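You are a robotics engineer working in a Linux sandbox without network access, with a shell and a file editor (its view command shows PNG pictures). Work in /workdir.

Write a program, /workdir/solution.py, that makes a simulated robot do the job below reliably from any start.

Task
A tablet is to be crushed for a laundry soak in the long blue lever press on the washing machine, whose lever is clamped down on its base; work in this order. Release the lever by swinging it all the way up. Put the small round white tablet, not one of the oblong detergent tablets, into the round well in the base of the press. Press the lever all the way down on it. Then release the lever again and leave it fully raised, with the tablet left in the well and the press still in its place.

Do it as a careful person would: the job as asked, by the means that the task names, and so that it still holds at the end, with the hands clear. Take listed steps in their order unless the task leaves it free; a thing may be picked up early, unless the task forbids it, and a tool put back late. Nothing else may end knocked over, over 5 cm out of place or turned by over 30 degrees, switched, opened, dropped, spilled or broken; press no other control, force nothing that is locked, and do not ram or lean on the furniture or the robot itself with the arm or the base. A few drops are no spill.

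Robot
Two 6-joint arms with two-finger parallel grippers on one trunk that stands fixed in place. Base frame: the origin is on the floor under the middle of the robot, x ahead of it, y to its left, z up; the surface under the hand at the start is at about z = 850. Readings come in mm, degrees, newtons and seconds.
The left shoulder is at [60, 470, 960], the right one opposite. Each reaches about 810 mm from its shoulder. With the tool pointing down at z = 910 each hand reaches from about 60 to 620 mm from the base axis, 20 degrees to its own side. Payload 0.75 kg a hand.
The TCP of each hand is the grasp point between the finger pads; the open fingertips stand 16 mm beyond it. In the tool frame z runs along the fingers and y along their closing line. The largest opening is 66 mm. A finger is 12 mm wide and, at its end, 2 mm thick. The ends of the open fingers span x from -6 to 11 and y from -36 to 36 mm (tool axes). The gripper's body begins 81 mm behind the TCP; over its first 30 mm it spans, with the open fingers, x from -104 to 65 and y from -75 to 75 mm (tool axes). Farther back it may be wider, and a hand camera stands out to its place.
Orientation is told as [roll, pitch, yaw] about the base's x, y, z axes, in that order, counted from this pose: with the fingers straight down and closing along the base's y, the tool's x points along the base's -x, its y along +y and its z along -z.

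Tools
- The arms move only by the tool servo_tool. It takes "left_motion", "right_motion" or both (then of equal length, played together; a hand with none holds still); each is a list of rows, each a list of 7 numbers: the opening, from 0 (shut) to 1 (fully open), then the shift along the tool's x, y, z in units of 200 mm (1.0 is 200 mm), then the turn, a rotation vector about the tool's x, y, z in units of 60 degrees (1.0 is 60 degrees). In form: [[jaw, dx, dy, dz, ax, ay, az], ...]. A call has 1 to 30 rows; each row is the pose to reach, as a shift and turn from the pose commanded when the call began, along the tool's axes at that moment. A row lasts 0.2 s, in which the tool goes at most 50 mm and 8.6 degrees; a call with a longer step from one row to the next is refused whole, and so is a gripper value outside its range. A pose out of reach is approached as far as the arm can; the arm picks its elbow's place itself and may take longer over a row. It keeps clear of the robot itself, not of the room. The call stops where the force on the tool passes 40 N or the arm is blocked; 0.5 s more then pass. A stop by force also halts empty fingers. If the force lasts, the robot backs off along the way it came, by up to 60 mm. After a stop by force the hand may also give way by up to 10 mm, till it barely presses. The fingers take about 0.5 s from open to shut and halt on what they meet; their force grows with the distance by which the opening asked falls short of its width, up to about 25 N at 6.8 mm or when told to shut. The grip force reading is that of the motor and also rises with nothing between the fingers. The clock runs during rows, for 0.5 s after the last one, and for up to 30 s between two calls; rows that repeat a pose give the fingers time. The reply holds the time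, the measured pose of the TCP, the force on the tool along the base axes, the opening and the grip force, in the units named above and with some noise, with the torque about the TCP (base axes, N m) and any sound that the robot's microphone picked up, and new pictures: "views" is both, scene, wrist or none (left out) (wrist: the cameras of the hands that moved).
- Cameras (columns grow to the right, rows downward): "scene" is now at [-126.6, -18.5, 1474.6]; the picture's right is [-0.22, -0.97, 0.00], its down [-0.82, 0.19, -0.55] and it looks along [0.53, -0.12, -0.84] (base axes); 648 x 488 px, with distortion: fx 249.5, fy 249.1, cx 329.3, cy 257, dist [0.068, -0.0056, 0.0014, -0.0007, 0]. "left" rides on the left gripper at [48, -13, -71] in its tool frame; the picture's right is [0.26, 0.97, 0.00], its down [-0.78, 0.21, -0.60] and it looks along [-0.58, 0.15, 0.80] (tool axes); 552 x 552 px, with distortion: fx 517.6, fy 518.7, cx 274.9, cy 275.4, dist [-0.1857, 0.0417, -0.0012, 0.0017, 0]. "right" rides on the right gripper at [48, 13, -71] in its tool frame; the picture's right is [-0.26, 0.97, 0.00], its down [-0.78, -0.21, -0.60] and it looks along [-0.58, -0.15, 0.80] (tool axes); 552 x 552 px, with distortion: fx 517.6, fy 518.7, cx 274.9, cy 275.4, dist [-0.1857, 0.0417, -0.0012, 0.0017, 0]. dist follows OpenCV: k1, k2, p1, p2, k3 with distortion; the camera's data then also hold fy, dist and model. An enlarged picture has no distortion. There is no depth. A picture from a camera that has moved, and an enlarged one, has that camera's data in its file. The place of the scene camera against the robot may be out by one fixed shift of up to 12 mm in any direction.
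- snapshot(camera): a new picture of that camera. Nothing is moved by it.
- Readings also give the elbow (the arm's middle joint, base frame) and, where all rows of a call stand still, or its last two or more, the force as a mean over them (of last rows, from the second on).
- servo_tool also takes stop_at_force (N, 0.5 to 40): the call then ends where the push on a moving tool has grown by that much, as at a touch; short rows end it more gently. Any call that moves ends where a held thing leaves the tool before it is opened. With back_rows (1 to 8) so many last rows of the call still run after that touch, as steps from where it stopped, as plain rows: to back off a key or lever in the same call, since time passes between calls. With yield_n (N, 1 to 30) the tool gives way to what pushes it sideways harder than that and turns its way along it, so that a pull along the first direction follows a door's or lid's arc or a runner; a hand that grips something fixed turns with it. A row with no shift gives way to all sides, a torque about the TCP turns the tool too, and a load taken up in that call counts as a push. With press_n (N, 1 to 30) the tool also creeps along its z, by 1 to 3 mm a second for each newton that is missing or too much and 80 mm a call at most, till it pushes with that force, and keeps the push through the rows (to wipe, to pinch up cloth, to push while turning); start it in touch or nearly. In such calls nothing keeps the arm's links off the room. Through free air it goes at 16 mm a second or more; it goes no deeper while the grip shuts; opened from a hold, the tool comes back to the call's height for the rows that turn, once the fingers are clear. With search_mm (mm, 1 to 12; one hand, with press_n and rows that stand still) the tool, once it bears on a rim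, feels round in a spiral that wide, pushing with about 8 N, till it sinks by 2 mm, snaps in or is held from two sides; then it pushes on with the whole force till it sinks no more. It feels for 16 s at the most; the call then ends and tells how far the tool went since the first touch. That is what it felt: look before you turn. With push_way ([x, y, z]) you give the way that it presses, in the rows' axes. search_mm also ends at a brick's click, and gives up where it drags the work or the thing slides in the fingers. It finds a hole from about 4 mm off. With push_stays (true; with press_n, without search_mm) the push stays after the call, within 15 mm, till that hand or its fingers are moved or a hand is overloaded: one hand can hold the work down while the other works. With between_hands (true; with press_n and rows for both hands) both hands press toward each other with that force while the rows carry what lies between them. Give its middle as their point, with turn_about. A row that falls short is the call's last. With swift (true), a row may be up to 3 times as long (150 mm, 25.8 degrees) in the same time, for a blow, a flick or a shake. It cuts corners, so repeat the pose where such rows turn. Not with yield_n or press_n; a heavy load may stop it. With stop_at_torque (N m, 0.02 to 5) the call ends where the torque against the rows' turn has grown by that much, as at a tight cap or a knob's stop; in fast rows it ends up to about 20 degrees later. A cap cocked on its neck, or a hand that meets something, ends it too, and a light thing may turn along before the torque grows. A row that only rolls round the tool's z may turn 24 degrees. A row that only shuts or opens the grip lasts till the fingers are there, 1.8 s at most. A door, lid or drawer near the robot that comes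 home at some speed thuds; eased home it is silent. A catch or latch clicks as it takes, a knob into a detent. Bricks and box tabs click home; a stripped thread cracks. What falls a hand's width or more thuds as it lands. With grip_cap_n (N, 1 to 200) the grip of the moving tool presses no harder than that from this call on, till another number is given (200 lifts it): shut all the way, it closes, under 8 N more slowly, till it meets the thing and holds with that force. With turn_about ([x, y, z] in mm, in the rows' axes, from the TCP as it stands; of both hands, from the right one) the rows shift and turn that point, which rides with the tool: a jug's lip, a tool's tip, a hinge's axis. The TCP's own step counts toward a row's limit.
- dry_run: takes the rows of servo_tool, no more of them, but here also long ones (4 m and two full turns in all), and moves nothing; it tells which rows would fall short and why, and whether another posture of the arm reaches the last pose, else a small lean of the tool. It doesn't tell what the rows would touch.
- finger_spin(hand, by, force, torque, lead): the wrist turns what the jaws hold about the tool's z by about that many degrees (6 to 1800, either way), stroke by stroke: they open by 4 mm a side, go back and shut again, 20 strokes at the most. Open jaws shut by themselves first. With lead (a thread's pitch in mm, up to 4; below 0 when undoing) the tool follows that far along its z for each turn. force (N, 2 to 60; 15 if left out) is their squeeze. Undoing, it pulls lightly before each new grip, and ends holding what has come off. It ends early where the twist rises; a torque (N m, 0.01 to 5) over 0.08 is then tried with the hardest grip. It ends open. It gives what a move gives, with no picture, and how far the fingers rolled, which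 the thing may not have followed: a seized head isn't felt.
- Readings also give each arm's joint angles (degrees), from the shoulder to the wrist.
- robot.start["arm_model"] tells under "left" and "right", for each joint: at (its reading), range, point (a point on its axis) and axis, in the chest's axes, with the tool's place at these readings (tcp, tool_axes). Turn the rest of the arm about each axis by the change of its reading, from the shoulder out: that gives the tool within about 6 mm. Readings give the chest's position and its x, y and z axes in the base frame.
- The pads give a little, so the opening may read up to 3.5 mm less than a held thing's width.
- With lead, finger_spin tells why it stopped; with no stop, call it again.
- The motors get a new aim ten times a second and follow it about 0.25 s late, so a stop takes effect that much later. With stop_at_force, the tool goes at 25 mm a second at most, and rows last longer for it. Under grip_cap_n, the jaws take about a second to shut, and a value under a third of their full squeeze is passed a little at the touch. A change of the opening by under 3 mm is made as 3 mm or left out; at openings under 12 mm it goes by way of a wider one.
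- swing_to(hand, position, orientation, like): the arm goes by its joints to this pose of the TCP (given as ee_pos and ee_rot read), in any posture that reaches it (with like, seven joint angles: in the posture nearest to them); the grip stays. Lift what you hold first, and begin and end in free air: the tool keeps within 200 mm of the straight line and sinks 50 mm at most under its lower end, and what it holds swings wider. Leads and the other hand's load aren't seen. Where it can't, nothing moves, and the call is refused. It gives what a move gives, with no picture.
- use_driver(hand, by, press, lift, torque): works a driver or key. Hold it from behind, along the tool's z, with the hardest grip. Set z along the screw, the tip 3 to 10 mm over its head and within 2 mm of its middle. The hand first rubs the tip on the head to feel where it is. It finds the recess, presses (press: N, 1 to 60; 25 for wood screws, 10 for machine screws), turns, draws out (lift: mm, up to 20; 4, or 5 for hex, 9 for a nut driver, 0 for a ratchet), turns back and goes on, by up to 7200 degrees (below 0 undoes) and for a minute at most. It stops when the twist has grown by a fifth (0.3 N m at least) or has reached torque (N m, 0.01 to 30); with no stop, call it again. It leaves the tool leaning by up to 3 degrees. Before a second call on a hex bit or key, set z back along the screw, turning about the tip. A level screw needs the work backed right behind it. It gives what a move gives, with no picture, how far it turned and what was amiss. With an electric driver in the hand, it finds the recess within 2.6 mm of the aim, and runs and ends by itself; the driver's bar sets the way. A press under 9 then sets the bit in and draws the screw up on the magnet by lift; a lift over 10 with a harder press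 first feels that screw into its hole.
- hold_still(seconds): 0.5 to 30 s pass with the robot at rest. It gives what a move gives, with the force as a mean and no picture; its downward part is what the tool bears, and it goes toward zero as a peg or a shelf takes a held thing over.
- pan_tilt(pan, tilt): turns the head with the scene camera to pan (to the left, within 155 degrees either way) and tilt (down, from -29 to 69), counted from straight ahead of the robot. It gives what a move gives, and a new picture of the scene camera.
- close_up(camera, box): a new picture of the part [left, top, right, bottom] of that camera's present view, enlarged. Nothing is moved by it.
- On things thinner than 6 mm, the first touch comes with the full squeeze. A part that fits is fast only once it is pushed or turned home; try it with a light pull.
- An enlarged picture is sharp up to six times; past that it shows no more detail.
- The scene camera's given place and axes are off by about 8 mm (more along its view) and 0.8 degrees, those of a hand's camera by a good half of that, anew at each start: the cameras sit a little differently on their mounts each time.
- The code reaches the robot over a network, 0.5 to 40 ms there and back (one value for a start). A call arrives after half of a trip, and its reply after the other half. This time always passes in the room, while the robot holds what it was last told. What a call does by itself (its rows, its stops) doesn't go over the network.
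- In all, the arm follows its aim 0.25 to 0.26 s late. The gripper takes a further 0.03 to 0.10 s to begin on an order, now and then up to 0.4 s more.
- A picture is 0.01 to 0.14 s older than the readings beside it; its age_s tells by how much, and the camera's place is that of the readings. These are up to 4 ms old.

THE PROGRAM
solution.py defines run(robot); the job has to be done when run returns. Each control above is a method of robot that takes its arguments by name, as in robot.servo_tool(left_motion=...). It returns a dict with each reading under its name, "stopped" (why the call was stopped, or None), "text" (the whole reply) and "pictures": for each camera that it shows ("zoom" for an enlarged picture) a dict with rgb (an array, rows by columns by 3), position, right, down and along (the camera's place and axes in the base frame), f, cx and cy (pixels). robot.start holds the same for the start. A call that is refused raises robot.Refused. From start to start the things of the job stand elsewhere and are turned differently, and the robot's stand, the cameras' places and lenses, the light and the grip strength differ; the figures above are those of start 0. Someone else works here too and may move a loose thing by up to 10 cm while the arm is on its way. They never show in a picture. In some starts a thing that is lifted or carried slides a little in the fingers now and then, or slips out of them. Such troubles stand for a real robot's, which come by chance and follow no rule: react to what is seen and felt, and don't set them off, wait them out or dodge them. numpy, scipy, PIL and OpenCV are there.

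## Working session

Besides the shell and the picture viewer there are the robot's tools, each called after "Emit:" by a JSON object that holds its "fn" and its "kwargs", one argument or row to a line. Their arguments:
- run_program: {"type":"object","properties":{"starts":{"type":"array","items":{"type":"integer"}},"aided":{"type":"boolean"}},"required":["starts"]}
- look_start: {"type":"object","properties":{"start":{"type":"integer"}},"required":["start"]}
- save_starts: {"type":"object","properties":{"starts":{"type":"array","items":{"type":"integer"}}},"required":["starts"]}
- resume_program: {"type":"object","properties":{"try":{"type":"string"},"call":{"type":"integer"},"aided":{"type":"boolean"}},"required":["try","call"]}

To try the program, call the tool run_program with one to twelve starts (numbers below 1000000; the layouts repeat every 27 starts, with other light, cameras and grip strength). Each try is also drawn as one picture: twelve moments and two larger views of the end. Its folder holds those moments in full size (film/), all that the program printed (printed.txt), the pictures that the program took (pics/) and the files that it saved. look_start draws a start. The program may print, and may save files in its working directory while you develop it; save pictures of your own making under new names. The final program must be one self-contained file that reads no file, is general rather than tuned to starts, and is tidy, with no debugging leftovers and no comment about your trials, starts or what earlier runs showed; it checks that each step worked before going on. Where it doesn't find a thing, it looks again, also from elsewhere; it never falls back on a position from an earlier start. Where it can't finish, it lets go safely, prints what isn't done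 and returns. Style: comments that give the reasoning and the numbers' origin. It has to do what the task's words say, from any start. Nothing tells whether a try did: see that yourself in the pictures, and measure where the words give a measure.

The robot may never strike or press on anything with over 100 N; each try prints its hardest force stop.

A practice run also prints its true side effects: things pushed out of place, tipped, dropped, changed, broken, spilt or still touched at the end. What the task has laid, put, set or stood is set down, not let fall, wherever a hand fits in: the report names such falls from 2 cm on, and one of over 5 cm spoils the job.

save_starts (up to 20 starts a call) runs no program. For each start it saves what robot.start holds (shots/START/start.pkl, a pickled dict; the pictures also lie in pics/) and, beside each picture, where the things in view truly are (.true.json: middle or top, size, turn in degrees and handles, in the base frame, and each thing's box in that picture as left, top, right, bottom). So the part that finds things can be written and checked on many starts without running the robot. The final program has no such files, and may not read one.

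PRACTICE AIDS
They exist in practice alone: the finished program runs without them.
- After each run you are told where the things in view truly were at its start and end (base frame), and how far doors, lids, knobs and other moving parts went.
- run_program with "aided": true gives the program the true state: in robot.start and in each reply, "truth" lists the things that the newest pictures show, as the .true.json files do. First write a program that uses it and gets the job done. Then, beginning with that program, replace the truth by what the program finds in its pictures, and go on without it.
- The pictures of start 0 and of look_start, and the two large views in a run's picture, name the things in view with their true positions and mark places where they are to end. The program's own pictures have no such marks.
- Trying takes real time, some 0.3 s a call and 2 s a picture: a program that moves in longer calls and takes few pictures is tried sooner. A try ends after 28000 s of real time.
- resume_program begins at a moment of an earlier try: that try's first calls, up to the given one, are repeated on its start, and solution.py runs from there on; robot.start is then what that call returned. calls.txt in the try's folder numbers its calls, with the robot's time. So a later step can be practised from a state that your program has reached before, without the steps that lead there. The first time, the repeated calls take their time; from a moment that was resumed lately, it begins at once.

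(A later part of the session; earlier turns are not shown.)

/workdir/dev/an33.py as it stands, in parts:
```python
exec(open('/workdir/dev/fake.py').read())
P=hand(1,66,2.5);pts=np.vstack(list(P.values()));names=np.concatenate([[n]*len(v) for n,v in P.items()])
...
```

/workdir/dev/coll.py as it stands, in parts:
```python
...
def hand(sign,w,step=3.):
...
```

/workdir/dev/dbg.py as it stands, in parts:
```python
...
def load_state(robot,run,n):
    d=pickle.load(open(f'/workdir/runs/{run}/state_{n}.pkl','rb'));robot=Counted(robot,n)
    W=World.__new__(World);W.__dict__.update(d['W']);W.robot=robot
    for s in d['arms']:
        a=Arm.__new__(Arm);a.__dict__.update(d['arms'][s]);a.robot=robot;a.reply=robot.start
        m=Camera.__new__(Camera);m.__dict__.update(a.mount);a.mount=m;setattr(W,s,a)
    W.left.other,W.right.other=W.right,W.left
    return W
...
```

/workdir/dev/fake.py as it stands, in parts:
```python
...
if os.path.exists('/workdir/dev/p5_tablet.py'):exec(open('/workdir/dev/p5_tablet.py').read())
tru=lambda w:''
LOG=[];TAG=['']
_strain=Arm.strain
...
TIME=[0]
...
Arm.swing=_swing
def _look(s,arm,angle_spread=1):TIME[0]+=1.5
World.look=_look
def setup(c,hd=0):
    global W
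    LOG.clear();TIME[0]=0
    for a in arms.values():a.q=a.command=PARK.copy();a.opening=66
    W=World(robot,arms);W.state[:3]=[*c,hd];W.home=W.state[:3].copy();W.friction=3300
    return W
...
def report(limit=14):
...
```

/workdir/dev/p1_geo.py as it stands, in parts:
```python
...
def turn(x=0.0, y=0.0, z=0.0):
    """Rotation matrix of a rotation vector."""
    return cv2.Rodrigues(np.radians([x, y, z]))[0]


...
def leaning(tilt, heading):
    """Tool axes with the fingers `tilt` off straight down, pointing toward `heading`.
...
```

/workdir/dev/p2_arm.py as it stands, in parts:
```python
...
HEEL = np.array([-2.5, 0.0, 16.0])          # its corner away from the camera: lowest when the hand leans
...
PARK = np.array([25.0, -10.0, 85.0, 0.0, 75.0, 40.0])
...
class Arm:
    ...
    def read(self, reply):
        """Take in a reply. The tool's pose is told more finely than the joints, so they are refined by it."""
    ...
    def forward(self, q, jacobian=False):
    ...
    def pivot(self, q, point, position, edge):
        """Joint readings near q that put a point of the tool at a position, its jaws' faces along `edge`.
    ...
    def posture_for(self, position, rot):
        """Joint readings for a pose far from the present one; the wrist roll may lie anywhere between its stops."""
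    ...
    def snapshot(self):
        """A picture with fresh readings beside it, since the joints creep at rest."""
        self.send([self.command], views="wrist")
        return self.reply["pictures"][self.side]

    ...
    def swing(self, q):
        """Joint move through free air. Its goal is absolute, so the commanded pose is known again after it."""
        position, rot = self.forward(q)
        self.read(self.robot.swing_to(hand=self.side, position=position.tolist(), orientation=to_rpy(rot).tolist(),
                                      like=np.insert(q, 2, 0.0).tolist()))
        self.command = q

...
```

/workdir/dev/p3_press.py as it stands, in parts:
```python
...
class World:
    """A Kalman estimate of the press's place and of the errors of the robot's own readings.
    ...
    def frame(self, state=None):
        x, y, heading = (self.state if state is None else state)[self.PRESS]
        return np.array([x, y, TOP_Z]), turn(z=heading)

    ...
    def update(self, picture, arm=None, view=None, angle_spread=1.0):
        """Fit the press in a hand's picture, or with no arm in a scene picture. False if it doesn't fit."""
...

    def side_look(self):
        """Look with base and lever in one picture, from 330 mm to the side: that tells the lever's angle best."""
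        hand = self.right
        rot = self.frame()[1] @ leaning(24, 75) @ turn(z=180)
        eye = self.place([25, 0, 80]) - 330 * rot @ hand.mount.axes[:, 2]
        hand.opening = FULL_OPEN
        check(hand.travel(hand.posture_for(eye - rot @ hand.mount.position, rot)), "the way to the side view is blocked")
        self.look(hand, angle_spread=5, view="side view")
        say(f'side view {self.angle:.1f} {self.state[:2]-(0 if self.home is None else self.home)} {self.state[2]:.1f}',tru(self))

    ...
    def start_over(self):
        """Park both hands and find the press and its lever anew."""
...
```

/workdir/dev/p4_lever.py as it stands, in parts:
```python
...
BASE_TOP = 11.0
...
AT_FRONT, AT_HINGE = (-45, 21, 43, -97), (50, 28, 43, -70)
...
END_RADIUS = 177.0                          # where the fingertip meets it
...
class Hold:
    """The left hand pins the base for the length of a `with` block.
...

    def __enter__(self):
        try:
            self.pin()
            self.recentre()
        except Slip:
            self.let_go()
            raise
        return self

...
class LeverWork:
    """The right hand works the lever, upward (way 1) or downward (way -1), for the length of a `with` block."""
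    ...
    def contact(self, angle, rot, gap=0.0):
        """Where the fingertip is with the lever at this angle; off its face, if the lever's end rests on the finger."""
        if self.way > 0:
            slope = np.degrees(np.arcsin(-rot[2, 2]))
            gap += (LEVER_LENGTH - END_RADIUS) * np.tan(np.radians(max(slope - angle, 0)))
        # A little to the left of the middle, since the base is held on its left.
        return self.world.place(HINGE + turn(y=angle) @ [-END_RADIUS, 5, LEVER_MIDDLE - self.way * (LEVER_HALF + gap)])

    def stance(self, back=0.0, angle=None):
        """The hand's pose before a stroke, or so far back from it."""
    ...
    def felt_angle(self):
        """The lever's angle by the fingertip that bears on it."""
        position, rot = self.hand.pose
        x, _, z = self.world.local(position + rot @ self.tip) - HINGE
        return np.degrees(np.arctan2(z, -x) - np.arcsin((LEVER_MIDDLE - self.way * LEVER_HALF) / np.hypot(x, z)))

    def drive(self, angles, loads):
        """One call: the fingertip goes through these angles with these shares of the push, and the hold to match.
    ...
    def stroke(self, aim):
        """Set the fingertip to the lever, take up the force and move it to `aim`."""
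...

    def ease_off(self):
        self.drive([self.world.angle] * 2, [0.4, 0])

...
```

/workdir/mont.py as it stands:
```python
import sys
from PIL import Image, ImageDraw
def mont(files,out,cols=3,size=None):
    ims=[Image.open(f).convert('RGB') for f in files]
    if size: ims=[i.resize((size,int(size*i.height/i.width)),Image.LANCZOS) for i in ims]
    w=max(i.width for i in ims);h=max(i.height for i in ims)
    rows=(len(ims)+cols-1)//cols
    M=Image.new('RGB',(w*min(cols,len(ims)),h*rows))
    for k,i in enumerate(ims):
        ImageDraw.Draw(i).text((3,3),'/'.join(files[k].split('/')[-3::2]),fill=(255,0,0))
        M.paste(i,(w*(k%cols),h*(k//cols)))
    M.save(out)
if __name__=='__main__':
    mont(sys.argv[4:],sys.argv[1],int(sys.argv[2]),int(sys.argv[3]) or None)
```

```bash
cd /workdir/dev; cat off.py; python - <<'E'
s=open('fake.py').read()
s=s.replace("tru=lambda w:''","tru=lambda w:''\nsay=note=keep=mark=heard=trutab=lambda *a:''")
s=s.replace("def _look(s,arm,angle_spread=1)","def _look(s,arm,angle_spread=1,view=None)")
s=s.replace("""    for a in arms.values():a.q=a.command=PARK.copy();a.opening=66
    W=World(robot,arms);W.state[:3]=[*c,hd];W.home=W.state[:3].copy()""","""    W=World(robot);arms.update(left=W.left,right=W.right)
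    for a in arms.values():a.q=a.command=PARK.copy();a.opening=66
    W.state[:3]=[*c,hd];W.home=W.state[:2].copy()""")
open('fake.py','w').write(s)
E
cat > t_plan.py <<'E'
exec(open('/workdir/dev/fake.py').read())
import io,contextlib
def wrap(C,name):
    f=getattr(C,name)
    def g(s,*a,**k):
        old=TAG[0];TAG[0]=(old+'.' if old else PH[0])+name.strip('_')[:6]+(str(round(a[0])) if name=='stroke' else '')
        try:return f(s,*a,**k)
        finally:TAG[0]=old
    setattr(C,name,g)
PH=['']
for n in('pin','let_go'):wrap(Hold,n)
for n in('__enter__','stroke','leave','ease_off'):wrap(LeverWork,n)
wrap(World,'side_look')
def job(c):
    W=setup(c);msg='';W.angle=38
    try:
        PH[0]='D:'
        with Hold(W,AT_FRONT) as h:
            with LeverWork(h,-1) as w:w.stroke(19);w.drive([15,12,8],[1,1,1]);w.ease_off()
            PH[0]='U:'
            with LeverWork(h,1) as w:w.swing(105)
        for ang in(20,36,55,80,97):
            W.angle=ang;PH[0]=f'R{ang}:'
            with Hold(W,AT_FRONT) as h, LeverWork(h,1) as w:w.swing(105)
    except Slip as e:msg=f'SLIP {e} {LOG[-1][0]}'
    return f'{c} t={TIME[0]:.0f} {msg}\n'+''.join(f' {k[0]}/{k[1]}:{v[0]}{v[1]}' for k,v in report(12).items() if not(k[1]=='l-cheek' and 'fing' in v[1] or k[1]=='l-top' and v[0]>9))+'\n'
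from multiprocessing import Pool
for o in Pool(2).map(job,[(383,0),(400,-50),(490,3),(401,50),(462,50),(475,-50)]):print(o,end='')
E
time python t_plan.py
```

```text
import pickle,json,sys
exec(open('/workdir/dev/p1_geo.py').read());exec(open('/workdir/dev/p2_arm.py').read());exec(open('/workdir/dev/p3_press.py').read())
np.set_printoptions(precision=1,suppress=True,linewidth=200)
class Fake:
    def __init__(s,n=0): s.start=pickle.load(open(f'/workdir/shots/{n}/start.pkl','rb'))
robot=Fake();arms={s:Arm(robot,s) for s in('left','right')}
(383, 0) t=316 
 D:pin/l-lever:9cam /r-lever:0fing1 D:ease_o/r-lever:11fing1 U:ease_o/r-lever:10fing1 U:ease_o/l-lever:9cam R20:ease_o/r-lever:9fing1 R20:ease_o/l-lever:9cam R36:pin/l-lever:9cam
(400, -50) t=321 
 D:pin/l-lever:9cam /r-lever:0fing1 D:ease_o/r-lever:11fing1 U:ease_o/r-lever:11fing1 U:ease_o/l-lever:9cam R20:ease_o/r-lever:9fing1 R20:ease_o/l-lever:9cam R36:pin/l-lever:9cam
(490, 3) t=319 
 D:pin/l-lever:9cam /r-lever:0fing1 D:ease_o/r-lever:11fing1 U:ease_o/r-lever:11fing1 U:ease_o/l-lever:9cam R20:ease_o/r-lever:9fing1 R20:ease_o/l-lever:9cam R36:pin/l-lever:9cam
(401, 50) t=312 
 D:pin/l-lever:9cam /r-lever:0fing1 D:ease_o/r-lever:10fing1 U:ease_o/r-lever:11fing1 U:ease_o/l-lever:9cam R20:ease_o/r-lever:9fing1 R20:ease_o/l-lever:9cam R36:pin/l-lever:9cam
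(462, 50) t=313 
 D:pin/l-lever:9cam /r-lever:0fing1 D:ease_o/r-lever:11fing1 U:ease_o/r-lever:11fing1 U:ease_o/l-lever:9cam R20:ease_o/r-lever:9fing1 R20:ease_o/l-lever:9cam R36:pin/l-lever:9cam
(475, -50) t=324 
 D:pin/l-lever:9cam /r-lever:0fing1 D:ease_o/r-lever:11fing1 U:ease_o/r-lever:11fing1 U:ease_o/l-lever:9cam R20:ease_o/r-lever:9fing1 R20:ease_o/l-lever:9cam R36:pin/l-lever:9cam
real	0m28.873s
user	0m55.263s
sys	0m0.144s
```

```bash
cd /workdir/dev; ./mk.sh p1_geo.py p2_arm.py p3_press.py p4_lever.py p5_tablet.py p6_main.py dbg.py; python -c "import ast;ast.parse(open('/workdir/solution.py').read())"
```

```text
(no output)
```

Emit:
{"fn": "run_program", "kwargs": {
  "starts": [16,0,8],
  "aided": true
}}

```text
start 16: the program ran to its end; ended at 714 s after 487 calls; force stops 0; side effects: none; picture: runs/087_start16/film.png
truly, at the start (base frame, mm): crusher lever middle [472.0, -50.0, 885.0], turned to 0.0 degrees (shut -100.0, open 0.0); tablet middle [465.0, -170.0, 879.0], turned 90.0 degrees; pill crusher top [505.0, -50.0, 863.0], turned -90.0 degrees; gall soap bar middle [465.0, -170.0, 863.0], turned 90.0 degrees; button middle [485.0, 50.0, 852.0], turned 90.0 degrees; pill crusher middle [475.0, -50.0, 872.0], turned -90.0 degrees; washing machine program dial middle [299.0, -115.0, 776.0], turned to -0.0 degrees (shut 0.0, open 315.0); washing machine soap drawer middle [390.0, 66.0, 770.0], slid to 0.0 (shut 0.0, open 200.0); washing machine power button middle [307.0, -270.0, 760.0], slid to -0.0 (shut 0.0, open 2.0); sponge middle [500.0, -330.0, 866.0]; tumble dryer start button middle [287.0, 255.0, 760.0], slid to -0.0 (shut 0.0, open 2.0)
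truly, at the end (base frame, mm): crusher lever middle [519.0, -22.0, 963.0], turned to -69.7 degrees (shut -100.0, open 0.0); tablet middle [493.0, -29.0, 869.0], turned 104.0 degrees; pill crusher top [499.0, -27.0, 863.0], turned -76.0 degrees; gall soap bar middle [466.0, -169.0, 863.0], turned 90.0 degrees; sponge middle [500.0, -330.0, 866.0]; pill crusher middle [470.0, -34.0, 872.0], turned -76.0 degrees; washing machine power button middle [307.0, -270.0, 760.0], slid to -0.0 (shut 0.0, open 2.0); cleaning cloth middle [468.0, 352.0, 853.0], its own corners [[579.0, 238.0, 854.0], [584.0, 455.0, 853.0], [364.0, 462.0, 854.0], [359.0, 244.0, 853.0]], 100% lying open; washing machine program dial middle [299.0, -115.0, 776.0], turned to -0.0 degrees (shut 0.0, open 315.0); detergent tablet middle [734.0, -220.0, 861.0], turned 108.0 degrees; detergent tablet middle [734.0, -280.0, 861.0], turned 102.0 degrees; washing machine start button middle [307.0, -375.0, 760.0], slid to -0.0 (shut 0.0, open 2.0); tablet tub middle [755.0, -250.0, 872.0], turned 90.0 degrees; button middle [485.0, 50.0, 852.0], turned 90.0 degrees; bottle cap middle [735.0, -30.0, 1063.0], turned -90.0 degrees; laundry liquid bottle middle [735.0, -30.0, 959.0], turned -90.0 degrees
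truly, parts that move: crusher lever turns from -100 (shut) to 0 (open) degrees: 0 at the start, -99 to 0 on the way, -69.7 at the end; washing machine program dial turns from 0 (shut) to 315 (open) degrees: -0 at the start, -0 to -0 on the way, -0 at the end; washing machine soap drawer slides from 0 (shut) to 200 (open) mm: 0 at the start, 0 to 0 on the way, 0 at the end; washing machine power button slides from 0 (shut) to 2 (open) mm: -0 at the start, -0 to -0 on the way, -0 at the end; tumble dryer start button slides from 0 (shut) to 2 (open) mm: -0 at the start, -0 to -0 on the way, -0 at the end; tumble dryer power button slides from 0 (shut) to 2 (open) mm: -0 at the start, -0 to -0 on the way, -0 at the end; washing machine start button slides from 0 (shut) to 2 (open) mm: -0 at the start, -0 to -0 on the way, -0 at the end; spray bottle trigger turns from 0 (shut) to 20 (open) degrees: -0 at the start, -0 to -0 on the way, -0 at the end
 L-37.6 P467,-41/10 
>72.0 felt 72.26 f3724 H[-3.1 -1.2  0.6] F27,32 L-70.6 P472,-42/12 
the lever is out of reach; looking again
side view 70.7 [ 5.8 -5.4] 11.2 L-70.5 P472,-42/12
pin [-44.4  19.9  11.6]
drag [-5.6  5.5] [-5.2  7.4  0. ] L-70.4 P468,-39/11
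the lever is out of reach; looking again
side view 70.6 [6.5 1.2] 10.9 L-70.4 P473,-35/12
pin [-44.7  21.6  11. ]
drag [-6.4 -1.1] [-6.9 -0.4 -0.1] L-70.3 P466,-36/12
the lever is out of reach; looking again
side view 70.4 [2.1 3.5] 10.9 L-70.2 P468,-33/12
pin [-43.9  20.1  10.6]
the lever is out of reach; looking again
side view 70.2 [7.5 7.4] 11.3 L-70.1 P473,-29/12
pin [-44.1  21.3  10.7]
drag [-7.5 -7.3] [-7.3 -7.6 -0.2] L-70.1 P467,-36/13
the lever is out of reach; looking again
side view 69.9 [3.8 3.3] 12.3 L-69.9 P469,-33/13
pin [-44.6  20.8  10.5]
drag [-3.9 -3.3] [-3.6 -3.  -0.1] L-69.8 P467,-38/14
the lever is out of reach; looking again
side view 69.6 [4.7 2.5] 13.4 L-69.7 P470,-34/14
not done: the lever is out of reach

start 0: the program ran to its end; ended at 331 s after 235 calls; force stops 0; side effects: none; picture: runs/087_start0/film.png
truly, at the start (base frame, mm): crusher lever middle [396.0, 0.0, 885.0], turned to 0.0 degrees (shut -100.0, open 0.0); tablet middle [389.0, -120.0, 879.0], turned 90.0 degrees; pill crusher top [429.0, 0.0, 863.0], turned -90.0 degrees; gall soap bar middle [389.0, -120.0, 863.0], turned 90.0 degrees; button middle [409.0, 100.0, 852.0], turned 90.0 degrees; pill crusher middle [399.0, 0.0, 872.0], turned -90.0 degrees; sponge middle [500.0, -280.0, 866.0]; washing machine program dial middle [299.0, -65.0, 776.0], turned to -0.0 degrees (shut 0.0, open 315.0); washing machine power button middle [307.0, -220.0, 760.0], slid to -0.0 (shut 0.0, open 2.0); washing machine soap drawer middle [390.0, 116.0, 770.0], slid to 0.0 (shut 0.0, open 200.0); bottle cap middle [659.0, 20.0, 1063.0], turned -90.0 degrees; dosing cup middle [559.0, 140.0, 880.0], turned 90.0 degrees; washing machine start button middle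 [307.0, -325.0, 760.0], slid to -0.0 (shut 0.0, open 2.0); tumble dryer start button middle [287.0, 305.0, 760.0], slid to -0.0 (shut 0.0, open 2.0)
truly, at the end (base frame, mm): crusher lever middle [492.0, 16.0, 968.0], turned to -100.0 degrees (shut -100.0, open 0.0); tablet middle [422.0, 7.0, 869.0], turned 103.0 degrees; pill crusher top [429.0, 8.0, 863.0], turned -83.0 degrees; sponge middle [500.0, -280.0, 866.0]; cleaning cloth middle [468.0, 402.0, 853.0], its own corners [[579.0, 288.0, 854.0], [584.0, 505.0, 853.0], [364.0, 512.0, 854.0], [359.0, 294.0, 853.0]], 100% lying open; gall soap bar middle [390.0, -119.0, 863.0], turned 90.0 degrees; spray bottle trigger middle [766.0, -263.0, 1075.0], turned to -0.0 degrees (shut 0.0, open 20.0); dosing cup middle [559.0, 140.0, 880.0], turned 90.0 degrees; button middle [409.0, 100.0, 852.0], turned 90.0 degrees; bottle cap middle [659.0, 20.0, 1063.0], turned -90.0 degrees; detergent tablet middle [658.0, -230.0, 861.0], turned 102.0 degrees; spray bottle middle [759.0, -300.0, 985.0], turned -100.0 degrees; detergent tablet middle [658.0, -170.0, 861.0], turned 108.0 degrees; tablet tub middle [679.0, -200.0, 872.0], turned 90.0 degrees; detergent tablet middle [700.0, -230.0, 861.0], turned 90.0 degrees; washing machine start button middle [307.0, -325.0, 760.0], slid to -0.0 (shut 0.0, open 2.0)
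truly, parts that move: crusher lever turns from -100 (shut) to 0 (open) degrees: 0 at the start, -100 to 0 on the way, -100 at the end; washing machine program dial turns from 0 (shut) to 315 (open) degrees: -0 at the start, -0 to -0 on the way, -0 at the end; washing machine power button slides from 0 (shut) to 2 (open) mm: -0 at the start, -0 to -0 on the way, -0 at the end; washing machine soap drawer slides from 0 (shut) to 200 (open) mm: 0 at the start, 0 to 0 on the way, 0 at the end; washing machine start button slides from 0 (shut) to 2 (open) mm: -0 at the start, -0 to -0 on the way, -0 at the end; tumble dryer start button slides from 0 (shut) to 2 (open) mm: -0 at the start, -0 to -0 on the way, -0 at the end; spray bottle trigger turns from 0 (shut) to 20 (open) degrees: -0 at the start, -0 to -0 on the way, -0 at the end; tumble dryer power button slides from 0 (shut) to 2 (open) mm: -0 at the start, -0 to -0 on the way, -0 at the end
.] F16,29 L-16.6 P399,0/4 
>14.9 felt 16.23 f2574 H[ 0.1  0.  -0. ] F17,29 L-14.8 P399,0/4 
>12.9 felt 13.73 f2574 H[ 0. -0.  0.] F14,30 L-12.3 P399,0/4 
>12.2 felt 13.39 f2574 H[-0. -0.  0.] F19,29 L-12.0 P399,0/4 
>11.5 felt 12.56 f2574 H[0. 0. 0.] F15,29 L-11.1 P399,0/4 
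>10.8 felt 11.63 f2574 H[-0. -0.  0.] F15,29 L-10.2 P399,0/4 
>10.1 felt 11.15 f2574 H[0. 0. 0.] F16,30 L-9.6 P399,0/4 
>9.4 felt 10.83 f2574 H[ 0.   0.  -0.1] F20,30 L-9.3 P399,0/4 
>8.7 felt 10.54 f2574 H[0. 0. 0.] F16,30 L-9.0 P399,0/4 
>8.0 felt 10.43 f2574 H[-0.1 -0.  -0. ] F17,30 L-8.9 P399,0/4 
side view 9.4 [-1.4 -4. ] 3.9 L-9.2 P399,0/4
>38.0 felt 37.69 f2574 H[ 0.3  0.1 -0. ] F16,32 L-37.4 P399,0/4 
>72.0 felt 71.38 f2654 H[ 0.7  1.1 -0.2] F19,26 L-71.8 P399,2/4 
>105.0 felt 101.22 f2817 H[ 2.2  1.1 -0. ] F30,28 L-100.0 P408,5/8 
side view 101.1 [ 8.1 -0.3] 6.8 L-100.0 P408,4/7
drag [-8.1  0.3] [-8.7  0.5 -0.2] L-100.0 P399,5/7
[225] seat 0.57 [23.4 -0.4 19. ] T[422.0, 7.0, 869.0]/0 L-100.0 P399,5/7
done

start 8: the program ran to its end; ended at 331 s after 235 calls; force stops 0; side effects: none; picture: runs/087_start8/film.png
truly, at the start (base frame, mm): crusher lever middle [487.0, 3.0, 885.0], turned to 0.0 degrees (shut -100.0, open 0.0); tablet middle [480.0, -117.0, 879.0], turned 90.0 degrees; pill crusher top [520.0, 3.0, 863.0], turned -90.0 degrees; gall soap bar middle [480.0, -117.0, 863.0], turned 90.0 degrees; button middle [500.0, 103.0, 852.0], turned 90.0 degrees; pill crusher middle [490.0, 3.0, 872.0], turned -90.0 degrees; washing machine program dial middle [349.0, -115.0, 776.0], turned to -0.0 degrees (shut 0.0, open 315.0); washing machine soap drawer middle [440.0, 66.0, 770.0], slid to 0.0 (shut 0.0, open 200.0); tumble dryer start button middle [337.0, 255.0, 760.0], slid to -0.0 (shut 0.0, open 2.0); washing machine power button middle [357.0, -270.0, 760.0], slid to -0.0 (shut 0.0, open 2.0)
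truly, at the end (base frame, mm): crusher lever middle [582.0, 20.0, 968.0], turned to -100.0 degrees (shut -100.0, open 0.0); tablet middle [510.0, 11.0, 869.0], turned 104.0 degrees; pill crusher top [519.0, 12.0, 863.0], turned -82.0 degrees; cleaning cloth middle [518.0, 352.0, 853.0], its own corners [[629.0, 238.0, 854.0], [634.0, 455.0, 853.0], [414.0, 462.0, 854.0], [409.0, 244.0, 853.0]], 100% lying open; sponge middle [550.0, -330.0, 866.0]; gall soap bar middle [481.0, -115.0, 863.0], turned 90.0 degrees; button middle [500.0, 103.0, 852.0], turned 90.0 degrees; dosing cup middle [650.0, 143.0, 880.0], turned 90.0 degrees; washing machine power button middle [357.0, -270.0, 760.0], slid to -0.0 (shut 0.0, open 2.0); pill crusher middle [489.0, 8.0, 872.0], turned -82.0 degrees; washing machine program dial middle [349.0, -115.0, 776.0], turned to -0.0 degrees (shut 0.0, open 315.0); bottle cap middle [750.0, 23.0, 1063.0], turned -90.0 degrees
truly, parts that move: crusher lever turns from -100 (shut) to 0 (open) degrees: 0 at the start, -100 to 0 on the way, -100 at the end; washing machine program dial turns from 0 (shut) to 315 (open) degrees: -0 at the start, -0 to -0 on the way, -0 at the end; washing machine soap drawer slides from 0 (shut) to 200 (open) mm: 0 at the start, 0 to 0 on the way, 0 at the end; tumble dryer start button slides from 0 (shut) to 2 (open) mm: -0 at the start, -0 to -0 on the way, -0 at the end; washing machine power button slides from 0 (shut) to 2 (open) mm: -0 at the start, -0 to -0 on the way, -0 at the end; tumble dryer power button slides from 0 (shut) to 2 (open) mm: -0 at the start, -0 to -0 on the way, -0 at the end; tumble dryer program dial turns from 0 (shut) to 315 (open) degrees: -0 at the start, -0 to -0 on the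 way, -0 at the end; washing machine start button slides from 0 (shut) to 2 (open) mm: -0 at the start, -0 to -0 on the way, -0 at the end
2998 H[0. 0. 0.] F20,30 L-16.7 P484,8/4 
>14.6 felt 15.44 f2998 H[0. 0. 0.] F20,29 L-14.6 P484,8/4 
>12.6 felt 13.57 f2998 H[-0.  0.  0.] F18,29 L-12.8 P484,8/4 
>11.9 felt 12.42 f2998 H[ 0. -0. -0.] F18,29 L-11.6 P484,8/4 
>11.2 felt 12.35 f2998 H[0. 0. 0.] F23,29 L-11.6 P484,8/4 
>10.5 felt 11.35 f2998 H[ 0.  0. -0.] F19,29 L-10.5 P484,8/4 
>9.8 felt 10.57 f2998 H[0. 0. 0.] F18,30 L-9.7 P484,8/4 
>9.1 felt 10.34 f2998 H[0. 0. 0.] F23,29 L-9.6 P484,8/4 
>8.4 felt 9.75 f2998 H[-0.   0.  -0.1] F18,28 L-8.9 P484,8/4 
>7.7 felt 9.57 f2998 H[0. 0. 0.] F22,30 L-8.8 P484,8/4 
side view 9.0 [-6.1  0.7] 4.6 L-8.9 P484,9/4
>38.0 felt 36.34 f2998 H[ 0.1 -0.6 -0.1] F20,30 L-36.3 P484,8/4 
>72.0 felt 71.84 f3436 H[-1.7 -0.7 -0.1] F20,30 L-70.9 P487,8/5 
>105.0 felt 104.50 f3478 H[-2.6 -2.  -0.5] F29,29 L-100.0 P497,8/9 
side view 101.4 [ 8.  -0.4] 8.3 L-100.0 P497,7/8
drag [-8.   0.4] [-8.   0.9  0.1] L-100.0 P489,8/8
[225] seat 0.64 [21.5  0.5 19. ] T[510.0, 11.0, 869.0]/0 L-100.0 P489,8/8
done
```

```bash
cd /workdir; cut -c1-200 runs/087_start16/printed.txt | head -60
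```

```text
side view -0.2 [472.1 -36.7] 0.4 L0.0 P475,-50/0
pin [-46.1  22.5   6.3]
drag [-11.5  10. ] [-9.7 11.7  0. ] L0.0 P465,-40/-2
>38.0 felt 36.23 f3000 H[0.1 0.1 0.6] F21,29 L-36.6 P465,-40/-1 
>72.0 felt 71.79 f3467 H[-2.1 -1.3  0.3] F25,30 L-69.5 P473,-41/3 
>105.0 felt 104.13 f3521 H[-4.2 -2.3  0.3] F25,30 L-95.4 P491,-44/9 
side view 97.4 [22.4 -4. ] 6.5 L-95.8 P492,-44/8
drag [-22.4   4. ] [-22.7   6.    0. ] L-95.9 P470,-40/7
the lever isn't all the way up; looking again
side view 96.7 [2.2 0.9] 6.3 L-95.9 P470,-39/7
pin [-45.2  21.8   5.3]
>105.0 felt 103.24 f3521 H[0.3 1.8 0.4] F19,33 L-98.5 P487,-31/10 
side view 100.0 [19.3  8. ] 9.2 L-98.7 P488,-32/10
drag [-19.3  -8. ] [-19.7  -6.5  -0.3] L-98.8 P469,-38/11
[110] scene 0.76 [   8.2 -137.3   16. ]
sight 0.66 [  -1.8 -136.3   29. ] [  -2.4 -136.7   30.8] T[465.0, -170.0, 879.0]/0
sight 0.71 [  -2.9 -136.7   30.8] [  -3.1 -136.9   32.4] T[465.0, -170.0, 879.0]/0
down 4 [ 1.3  0.1 -0.3] [-3.1 -3.3  8.9]
grip 16.7 10.1 [ 3.5 -0.1  1.7]
carry 16.7 T[469.0, -171.0, 884.0]/1
[128] carry 16.7 T[485.0, -30.0, 880.0]/1
down 4 [1.2 0.5 2.3] [2.  2.2 9.4]
seat 0.67 [23.8 -0.5 19. ] T[492.0, -34.0, 869.0]/0 L-98.8 P468,-38/11
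[145] goal 8.73507344737131
pin [50.4 27.6 13.5]
>72.0 felt 72.44 f3521 H[-1.3 -1.7  0.7] F16,35 L-73.1 P468,-40/9 
>38.0 felt 37.54 f3637 H[-0.3 -0.3  0.4] F20,32 L-37.8 P467,-41/9 
  21s q0.65 z1 a37.6 [471.4 -40.8   7.7]
side view 37.6 [-0.7 -4.1] 7.7 L-37.2 P467,-41/9
[190] pin [-43.7  20.8  12.3]
>18.7 felt 19.68 f3515 H[-0.1  0.2  0.3] F24,33 L-18.4 P468,-42/10 
>16.7 felt 16.94 f3515 H[-0.   0.1 -0. ] F20,33 L-15.7 P468,-42/10 
>14.7 felt 15.28 f3515 H[-0.  -0.   0.1] F22,33 L-14.0 P468,-42/10 
>12.7 felt 13.21 f3515 H[ 0.   0.  -0.1] F20,32 L-12.0 P468,-42/10 
>12.0 felt 12.51 f3515 H[0. 0. 0.] F22,33 L-11.2 P467,-42/10 
>11.3 felt 11.71 f3515 H[0. 0. 0.] F21,33 L-10.4 P467,-42/10 
>10.6 felt 10.83 f3515 H[0. 0. 0.] F19,32 L-9.6 P467,-42/10 
>9.9 felt 10.53 f3515 H[-0.1  0.  -0. ] F22,32 L-9.3 P467,-42/10 
>9.2 felt 10.19 f3515 H[ 0.   0.1 -0. ] F23,33 L-9.0 P467,-42/10 
>8.5 felt 10.15 f3515 H[-0.  -0.  -0.1] F25,32 L-8.9 P467,-42/10 
side view 9.1 [-1.5 -4. ] 9.6 L-9.0 P467,-41/10
>38.0 felt 37.20 f3515 H[-0.4  0.1  0.3] F21,31 L-37.6 P467,-41/10 
>72.0 felt 72.26 f3724 H[-3.1 -1.2  0.6] F27,32 L-70.6 P472,-42/12 
the lever is out of reach; looking again
side view 70.7 [ 5.8 -5.4] 11.2 L-70.5 P472,-42/12
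pin [-44.4  19.9  11.6]
drag [-5.6  5.5] [-5.2  7.4  0. ] L-70.4 P468,-39/11
the lever is out of reach; looking again
side view 70.6 [6.5 1.2] 10.9 L-70.4 P473,-35/12
pin [-44.7  21.6  11. ]
drag [-6.4 -1.1] [-6.9 -0.4 -0.1] L-70.3 P466,-36/12
the lever is out of reach; looking again
side view 70.4 [2.1 3.5] 10.9 L-70.2 P468,-33/12
pin [-43.9  20.1  10.6]
the lever is out of reach; looking again
side view 70.2 [7.5 7.4] 11.3 L-70.1 P473,-29/12
pin [-44.1  21.3  10.7]
drag [-7.5 -7.3] [-7.3 -7.6 -0.2] L-70.1 P467,-36/13
the lever is out of reach; looking again
side view 69.9 [3.8 3.3] 12.3 L-69.9 P469,-33/13
```

```bash
cd /workdir; cut -c1-200 runs/087_start8/printed.txt | head -32
```

```text
side view 0.0 [489.7  14.5] 0.1 L0.0 P490,3/0
pin [-43.9  20.2   8.8]
drag [-2.4  4.5] [-2.1  6.1 -0.1] L0.0 P488,8/-1
>38.0 felt 36.45 f3000 H[-0.5 -0.4 -0.4] F21,29 L-36.7 P487,8/-1 
>72.0 felt 73.21 f3410 H[-2.3 -1.2  0. ] F19,32 L-70.7 P496,6/2 
>105.0 felt 102.84 f3090 H[-0.2  0.5 -0.4] F21,30 L-98.3 P505,8/5 
side view 100.4 [18.2  0.8] 4.3 L-98.9 P505,7/4
drag [-18.2  -0.8] [-18.5   0.8   0.1] L-98.9 P487,8/5
[63] scene 0.72 [   5.8 -128.1   16. ]
sight 0.73 [  -4.7 -130.6   29. ] [  -5.1 -130.9   30.4] T[480.0, -117.0, 879.0]/0
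sight 0.74 [  -5.6 -130.4   30.4] [  -5.7 -130.7   31.7] T[480.0, -117.0, 879.0]/0
down 4 [ 0.4  0.2 -0.3] [ 2.7  2.2 10.2]
grip 16.8 8.2 [0.5 0.5 0.1]
carry 16.8 T[480.0, -118.0, 886.0]/0
[83] carry 16.8 T[508.0, 16.0, 881.0]/1
down 4 [-0.1  0.1  1. ] [-3.6 -4.   8.8]
seat 0.63 [23.   0.5 19. ] T[510.0, 12.0, 869.0]/0 L-98.9 P487,10/5
[102] goal 8.577333803429088
pin [50.8 28.7 12.8]
>72.0 felt 72.10 f3090 H[-0.9 -0.8 -0.6] F13,34 L-73.2 P487,7/3 
>38.0 felt 37.55 f3116 H[-0.  -0.1 -0.4] F18,30 L-38.1 P487,8/3 
side view 37.9 [-2.1 -2. ] 3.0 L-37.4 P487,8/3
[142] pin [-44.4  21.4  12.6]
  17r q0.50 z8 a36.2 [484.8  13.8   3.6]
>18.6 felt 19.65 f2998 H[ 0.2  0.  -0.3] F19,29 L-18.7 P484,8/4 
>16.6 felt 17.53 f2998 H[0. 0. 0.] F20,30 L-16.7 P484,8/4 
>14.6 felt 15.44 f2998 H[0. 0. 0.] F20,29 L-14.6 P484,8/4 
>12.6 felt 13.57 f2998 H[-0.  0.  0.] F18,29 L-12.8 P484,8/4 
>11.9 felt 12.42 f2998 H[ 0. -0. -0.] F18,29 L-11.6 P484,8/4 
>11.2 felt 12.35 f2998 H[0. 0. 0.] F23,29 L-11.6 P484,8/4 
>10.5 felt 11.35 f2998 H[ 0.  0. -0.] F19,29 L-10.5 P484,8/4 
>9.8 felt 10.57 f2998 H[0. 0. 0.] F18,30 L-9.7 P484,8/4 
```

```bash
cd /workdir/dev; cat > e51.py <<'E'

def run(robot):
    W=load_state(robot,'087_start16',110);W.home=W.state[:2].copy()
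    base_push=LeverWork.push
    P=dict(inward=0,lat=-.2,roll=0,open=0)
    def push(s,angle):
        return s.world.frame()[1]@turn(y=angle)@[P['inward'],P['lat'],1]*s.world.friction/END_RADIUS
    LeverWork.push=push
    base_pose=Hold.pose
    def pose(s,back=0.,up=0.):
        x,y,tilt,heading=s.spot
        rot=s.world.frame()[1]@turn(y=P['roll'])@leaning(tilt,heading)
        return s.world.place([x,y,BASE_TOP+up])-rot@(HEEL+[0,0,back]),rot
    Hold.pose=pose
    def place():
        T=W.robot.snapshot(camera='scene')['truth']
        return [np.r_[t['centre'][:2],t['yaw']+90] for t in T if t['name']=='pill crusher' and 'centre' in t][0]
    for spot,N,opt in [((-45,21,43,-97),30,{}),((-45,21,43,-97),35,{}),((-45,21,43,-97),30,dict(inward=.4)),((-45,21,28,-97),30,{}),((-45,21,55,-97),30,{}),((-45,21,43,-97),30,dict(roll=12)),((-45,21,43,-97),30,dict(roll=-12))]:
        P.update(inward=0,lat=-.2,roll=0,open=0);P.update(opt);W.friction=3500
        try:
            with Hold(W,spot) as h:
                with LeverWork(h,1) as w:
                    W.pinning=N;p0=place();ok=w.stroke(104.5);f=w.felt_angle();F=h.hand.force
                    print('==',spot[2],N,opt,ok,f'cap {3500/177+(104.5-f)/.47:.1f}',place()-p0,F);w.ease_off()
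        except Slip as e:
            print('slip',e);W.start_over()
    print(' '*1500)
E
./mk.sh p1_geo.py p2_arm.py p3_press.py p4_lever.py p5_tablet.py dbg.py e51.py
```

```text
(no output)
```

Emit:
{"fn": "resume_program", "kwargs": {
  "try": "087_start16",
  "call": 110,
  "aided": true
}}

```text
start 16: the program ran to its end; ended at 544 s after 275 calls; force stops 0; side effects: none; picture: runs/088_start16/film.png
truly, at the start (base frame, mm): crusher lever middle [472.0, -50.0, 885.0], turned to 0.0 degrees (shut -100.0, open 0.0); tablet middle [465.0, -170.0, 879.0], turned 90.0 degrees; pill crusher top [505.0, -50.0, 863.0], turned -90.0 degrees; gall soap bar middle [465.0, -170.0, 863.0], turned 90.0 degrees; button middle [485.0, 50.0, 852.0], turned 90.0 degrees; pill crusher middle [475.0, -50.0, 872.0], turned -90.0 degrees; washing machine program dial middle [299.0, -115.0, 776.0], turned to -0.0 degrees (shut 0.0, open 315.0); washing machine soap drawer middle [390.0, 66.0, 770.0], slid to 0.0 (shut 0.0, open 200.0); washing machine power button middle [307.0, -270.0, 760.0], slid to -0.0 (shut 0.0, open 2.0); sponge middle [500.0, -330.0, 866.0]; tumble dryer start button middle [287.0, 255.0, 760.0], slid to -0.0 (shut 0.0, open 2.0)
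truly, at the end (base frame, mm): crusher lever middle [553.0, -10.0, 968.0], turned to -100.0 degrees (shut -100.0, open 0.0); tablet middle [465.0, -170.0, 879.0], turned 90.0 degrees; pill crusher top [491.0, -27.0, 863.0], turned -75.0 degrees; button middle [485.0, 50.0, 852.0], turned 90.0 degrees; gall soap bar middle [465.0, -170.0, 863.0], turned 90.0 degrees; sponge middle [500.0, -330.0, 866.0]; pill crusher middle [462.0, -34.0, 872.0], turned -75.0 degrees; washing machine soap drawer middle [390.0, 66.0, 770.0], slid to 0.0 (shut 0.0, open 200.0); dosing cup middle [635.0, 90.0, 880.0], turned 90.0 degrees; cleaning cloth middle [468.0, 352.0, 853.0], its own corners [[579.0, 238.0, 854.0], [584.0, 455.0, 853.0], [364.0, 462.0, 854.0], [359.0, 244.0, 853.0]], 100% lying open; tumble dryer start button middle [287.0, 255.0, 760.0], slid to -0.0 (shut 0.0, open 2.0); washing machine power button middle [307.0, -270.0, 760.0], slid to -0.0 (shut 0.0, open 2.0); washing machine program dial middle [299.0, -115.0, 776.0], turned to -0.0 degrees (shut 0.0, open 315.0); detergent tablet middle [734.0, -220.0, 861.0], turned 108.0 degrees; detergent tablet middle [734.0, -280.0, 861.0], turned 102.0 degrees; washing machine start button middle [307.0, -375.0, 760.0], slid to -0.0 (shut 0.0, open 2.0)
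truly, parts that move: crusher lever turns from -100 (shut) to 0 (open) degrees: 0 at the start, -100 to 0 on the way, -100 at the end; washing machine program dial turns from 0 (shut) to 315 (open) degrees: -0 at the start, -0 to -0 on the way, -0 at the end; washing machine soap drawer slides from 0 (shut) to 200 (open) mm: 0 at the start, 0 to 0 on the way, 0 at the end; washing machine power button slides from 0 (shut) to 2 (open) mm: -0 at the start, -0 to -0 on the way, -0 at the end; tumble dryer start button slides from 0 (shut) to 2 (open) mm: -0 at the start, -0 to -0 on the way, -0 at the end; tumble dryer power button slides from 0 (shut) to 2 (open) mm: -0 at the start, -0 to -0 on the way, -0 at the end; washing machine start button slides from 0 (shut) to 2 (open) mm: -0 at the start, -0 to -0 on the way, -0 at the end; washer tap turns from 0 (shut) to 90 (open) degrees: 90 at the start, 90 to 90 on the way, 90 at the end
3.3 L-100.0 P478,-27/14
drag [-11.3 -10.6] [-11.7  -7.9  -0.2] L-100.0 P467,-34/15
pin [-44.9  21.1   8.7]
>104.5 felt 102.84 f3500 H[2.8 3.1 0.1] F24,32 L-100.0 P482,-29/15 
== 28 30 {} True cap 23.3 [15.  5.  0.] [10.1 10.5 28.7]
side view 101.1 [15.1  7.1] 13.8 L-100.0 P483,-30/15
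drag [-15.1  -7.1] [-15.   -5.5  -0. ] L-100.0 P468,-35/15
pin [-43.5  20.6  17.3]
slip the fingertip isn't on the base
side view 100.7 [3.5 1.2] 14.2 L-100.0 P468,-35/15
pin [-43.8  21.9  13.6]
>104.5 felt 103.05 f3500 H[1.5 3.  0.1] F28,31 L-100.0 P484,-31/16 
== 43 30 {'roll': 12} True cap 22.9 [16.  4.  1.] [12.   7.2 28.2]
side view 101.1 [18.2  4.8] 14.6 L-100.0 P484,-32/15
drag [-18.2  -4.8] [-18.5  -3.5  -0.3] L-100.0 P466,-35/16
pin [-44.   20.7  12.1]
>104.5 felt 104.60 f3500 H[0.3 0.8 0.5] F25,37 L-100.0 P486,-30/16 
== 43 30 {'roll': -12} True cap 19.6 [20.  5.  0.] [ 9.6 11.6 33.9]
side view 101.0 [20.7  4.8] 14.2 L-100.0 P486,-31/15
drag [-20.7  -4.8] [-23.   -3.9  -0.6] L-100.0 P463,-35/15
```

```bash
cd /workdir; cut -c1-170 $(ls -d runs/* | tail -1)/printed.txt | grep -v "^side\|^drag"
```

```text
pin [-44.4  22.5   6. ]
>104.5 felt 101.70 f3500 H[3.5 2.8 0.1] F25,32 L-99.3 P482,-30/13 
== 43 30 {} True cap 25.7 [14.  7.  2.] [ 4.9 12.3 28.9]
pin [-45.4  22.2   6.5]
>104.5 felt 101.60 f3500 H[ 5.1  5.1 -0.1] F25,37 L-100.0 P480,-27/13 
== 43 35 {} True cap 25.9 [13.  9.  1.] [ 8.9 11.2 33.6]
pin [-45.6  22.    6.9]
>104.5 felt 101.78 f3500 H[4.8 4.2 0.1] F26,34 L-100.0 P480,-27/15 
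== 43 30 {'inward': 0.4} True cap 25.6 [14.  8.  2.] [15.5  4.1 30.1]
pin [-44.9  21.1   8.7]
>104.5 felt 102.84 f3500 H[2.8 3.1 0.1] F24,32 L-100.0 P482,-29/15 
== 28 30 {} True cap 23.3 [15.  5.  0.] [10.1 10.5 28.7]
pin [-43.5  20.6  17.3]
slip the fingertip isn't on the base
pin [-43.8  21.9  13.6]
>104.5 felt 103.05 f3500 H[1.5 3.  0.1] F28,31 L-100.0 P484,-31/16 
== 43 30 {'roll': 12} True cap 22.9 [16.  4.  1.] [12.   7.2 28.2]
pin [-44.   20.7  12.1]
>104.5 felt 104.60 f3500 H[0.3 0.8 0.5] F25,37 L-100.0 P486,-30/16 
== 43 30 {'roll': -12} True cap 19.6 [20.  5.  0.] [ 9.6 11.6 33.9]
                                                                                                                                                                          
```

```bash
cd /workdir/dev; cat > t_reach.py <<'E'
exec(open('/workdir/dev/fake.py').read())
for c in[(475,-50),(490,3),(462,50),(500,3),(400,-50),(383,0),(401,50)]:
  for yaw in(-10,0,12):
    out=''
    for a0 in(70,80,90,97):
        W=setup(c,yaw);W.angle=a0;h=Hold(W,AT_FRONT);w=LeverWork(h,1);R=W.right
        try:q=R.posture_for(*w.stance())
        except Slip:out+=f' | {a0}: no stance';continue
        q0=q.copy();last=a0
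        for a in np.arange(a0,112,1.):
            try:q=R.pivot(q,w.tip,w.contact(a,R.forward(q)[1]),W.frame()[1][:,1]);last=a
            except Slip:break
        z=R.forward(q)[1][:,2]
        out+=f' | {a0}->{last:.0f} e{q0[2]:.0f} w{q0[4]:.0f}>{q[4]:.0f} h{np.degrees(np.arctan2(z[1],z[0])):.0f} d{np.degrees(np.arcsin(-z[2])):.0f}'
    print(c,yaw,out)
print(W.right.limits)
E
python t_reach.py
```

```text
(475, -50) -10  | 70->111 e80 w59>6 h34 d10 | 80->108 e80 w51>6 h34 d11 | 90->108 e79 w43>4 h34 d12 | 97->111 e76 w41>8 h30 d13
(475, -50) 0  | 70->105 e79 w59>8 h36 d8 | 80->105 e78 w52>5 h37 d10 | 90->106 e76 w44>3 h36 d11 | 97->111 e72 w42>3 h36 d13
(475, -50) 12  | 70->101 e79 w60>8 h40 d7 | 80->102 e77 w52>5 h38 d9 | 90->105 e73 w45>2 h39 d11 | 97->110 e67 w43>5 h37 d13
(490, 3) -10  | 70->111 e60 w61>19 h25 d10 | 80->111 e61 w54>9 h33 d12 | 90->111 e60 w45>7 h36 d13 | 97->111 e56 w44>21 h24 d13
(490, 3) 0  | 70->109 e59 w61>3 h39 d9 | 80->108 e58 w54>5 h38 d11 | 90->109 e56 w46>8 h39 d12 | 97->111 e50 w45>19 h29 d13
(490, 3) 12  | 70->104 e59 w62>2 h42 d8 | 80->105 e56 w55>5 h41 d10 | 90->107 e51 w48>10 h41 d12 | 97->111 e41 w47>18 h34 d13
(462, 50) -10  | 70->111 e43 w67>37 h16 d10 | 80->111 e47 w59>32 h20 d12 | 90->111 e48 w52>29 h23 d13 | 97->111 e43 w50>35 h19 d13
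(462, 50) 0  | 70->111 e42 w67>26 h26 d10 | 80->111 e43 w60>23 h29 d12 | 90->111 e41 w53>24 h30 d13 | 97->111 e33 w52>34 h23 d13
(462, 50) 12  | 70->111 e41 w68>10 h45 d10 | 80->111 e38 w61>14 h45 d11 | 90->111 e32 w55>21 h39 d13 | 97->111 e11 w56>37 h28 d12
(500, 3) -10  | 70->111 e58 w60>15 h28 d10 | 80->111 e59 w53>6 h36 d11 | 90->111 e58 w45>7 h36 d13 | 97->111 e53 w43>20 h25 d13
(500, 3) 0  | 70->108 e57 w61>3 h38 d9 | 80->107 e56 w53>6 h38 d10 | 90->108 e53 w46>9 h38 d12 | 97->111 e46 w45>17 h31 d13
(500, 3) 12  | 70->103 e57 w61>2 h41 d8 | 80->104 e53 w54>6 h41 d10 | 90->107 e48 w47>11 h41 d12 | 97->111 e37 w47>18 h37 d13
(400, -50) -10  | 70->111 e89 w67>36 h15 d10 | 80->111 e90 w59>28 h21 d12 | 90->111 e91 w51>23 h24 d13 | 97->111 e89 w48>29 h20 d13
(400, -50) 0  | 70->111 e88 w67>25 h25 d10 | 80->111 e89 w60>17 h30 d12 | 90->111 e88 w51>15 h32 d13 | 97->111 e85 w49>25 h23 d13
(400, -50) 12  | 70->110 e88 w68>10 h42 d9 | 80->110 e87 w60>7 h42 d11 | 90->111 e85 w52>5 h41 d13 | 97->111 e81 w51>23 h27 d13
(383, 0) -10  | 70->111 e75 w71>47 h11 d10 | 80->111 e78 w64>40 h15 d12 | 90->111 e80 w55>35 h19 d13 | 97->111 e78 w53>38 h17 d13
(383, 0) 0  | 70->111 e75 w71>38 h19 d10 | 80->111 e76 w64>33 h22 d12 | 90->111 e77 w56>30 h24 d13 | 97->111 e74 w54>36 h20 d13
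(383, 0) 12  | 70->111 e74 w72>26 h29 d10 | 80->111 e74 w65>24 h31 d12 | 90->111 e72 w57>24 h30 d13 | 97->111 e68 w55>34 h23 d13
(401, 50) -10  | 70->111 e54 w72>49 h10 d10 | 80->111 e58 w64>43 h15 d12 | 90->111 e61 w56>38 h18 d13 | 97->111 e59 w54>41 h16 d13
(401, 50) 0  | 70->111 e53 w72>40 h18 d10 | 80->111 e55 w65>36 h21 d12 | 90->111 e56 w57>34 h23 d13 | 97->111 e52 w55>39 h19 d13
(401, 50) 12  | 70->111 e53 w73>29 h28 d10 | 80->111 e52 w66>28 h30 d12 | 90->111 e50 w58>30 h29 d13 | 97->111 e43 w57>38 h23 d13
[[-171. -100.    6. -171. -101. -171.]
 [ 171.   66.  174.  171.  122.  171.]]
```

```bash
cd /workdir; ls runs/087_start8 | grep fit | tr '\n' ' '; python mont.py /tmp/m.png 4 380 runs/087_start8/fit_16* runs/087_start8/fit_17* runs/087_start8/fit_18* runs/087_start8/fit_19* runs/087_start16/fit_21* runs/087_start0/fit_17* runs/087_start0/fit_20* runs/087_start0/fit_21*
```

```text
fit_01_S.jpg fit_02_s.jpg fit_03_l.jpg fit_04_l.jpg fit_05_r.jpg fit_06_r.jpg fit_07_s.jpg fit_08_r.jpg fit_09_r.jpg fit_10_l.jpg fit_11_l.jpg fit_12_r.jpg fit_13_r.jpg fit_14_s.jpg fit_15_l.jpg fit_16_l.jpg fit_17_r.jpg fit_18_r.jpg fit_19_s.jpg fit_20_r.jpg fit_21_r.jpg fit_22_s.jpg fit_23_r.jpg 
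```

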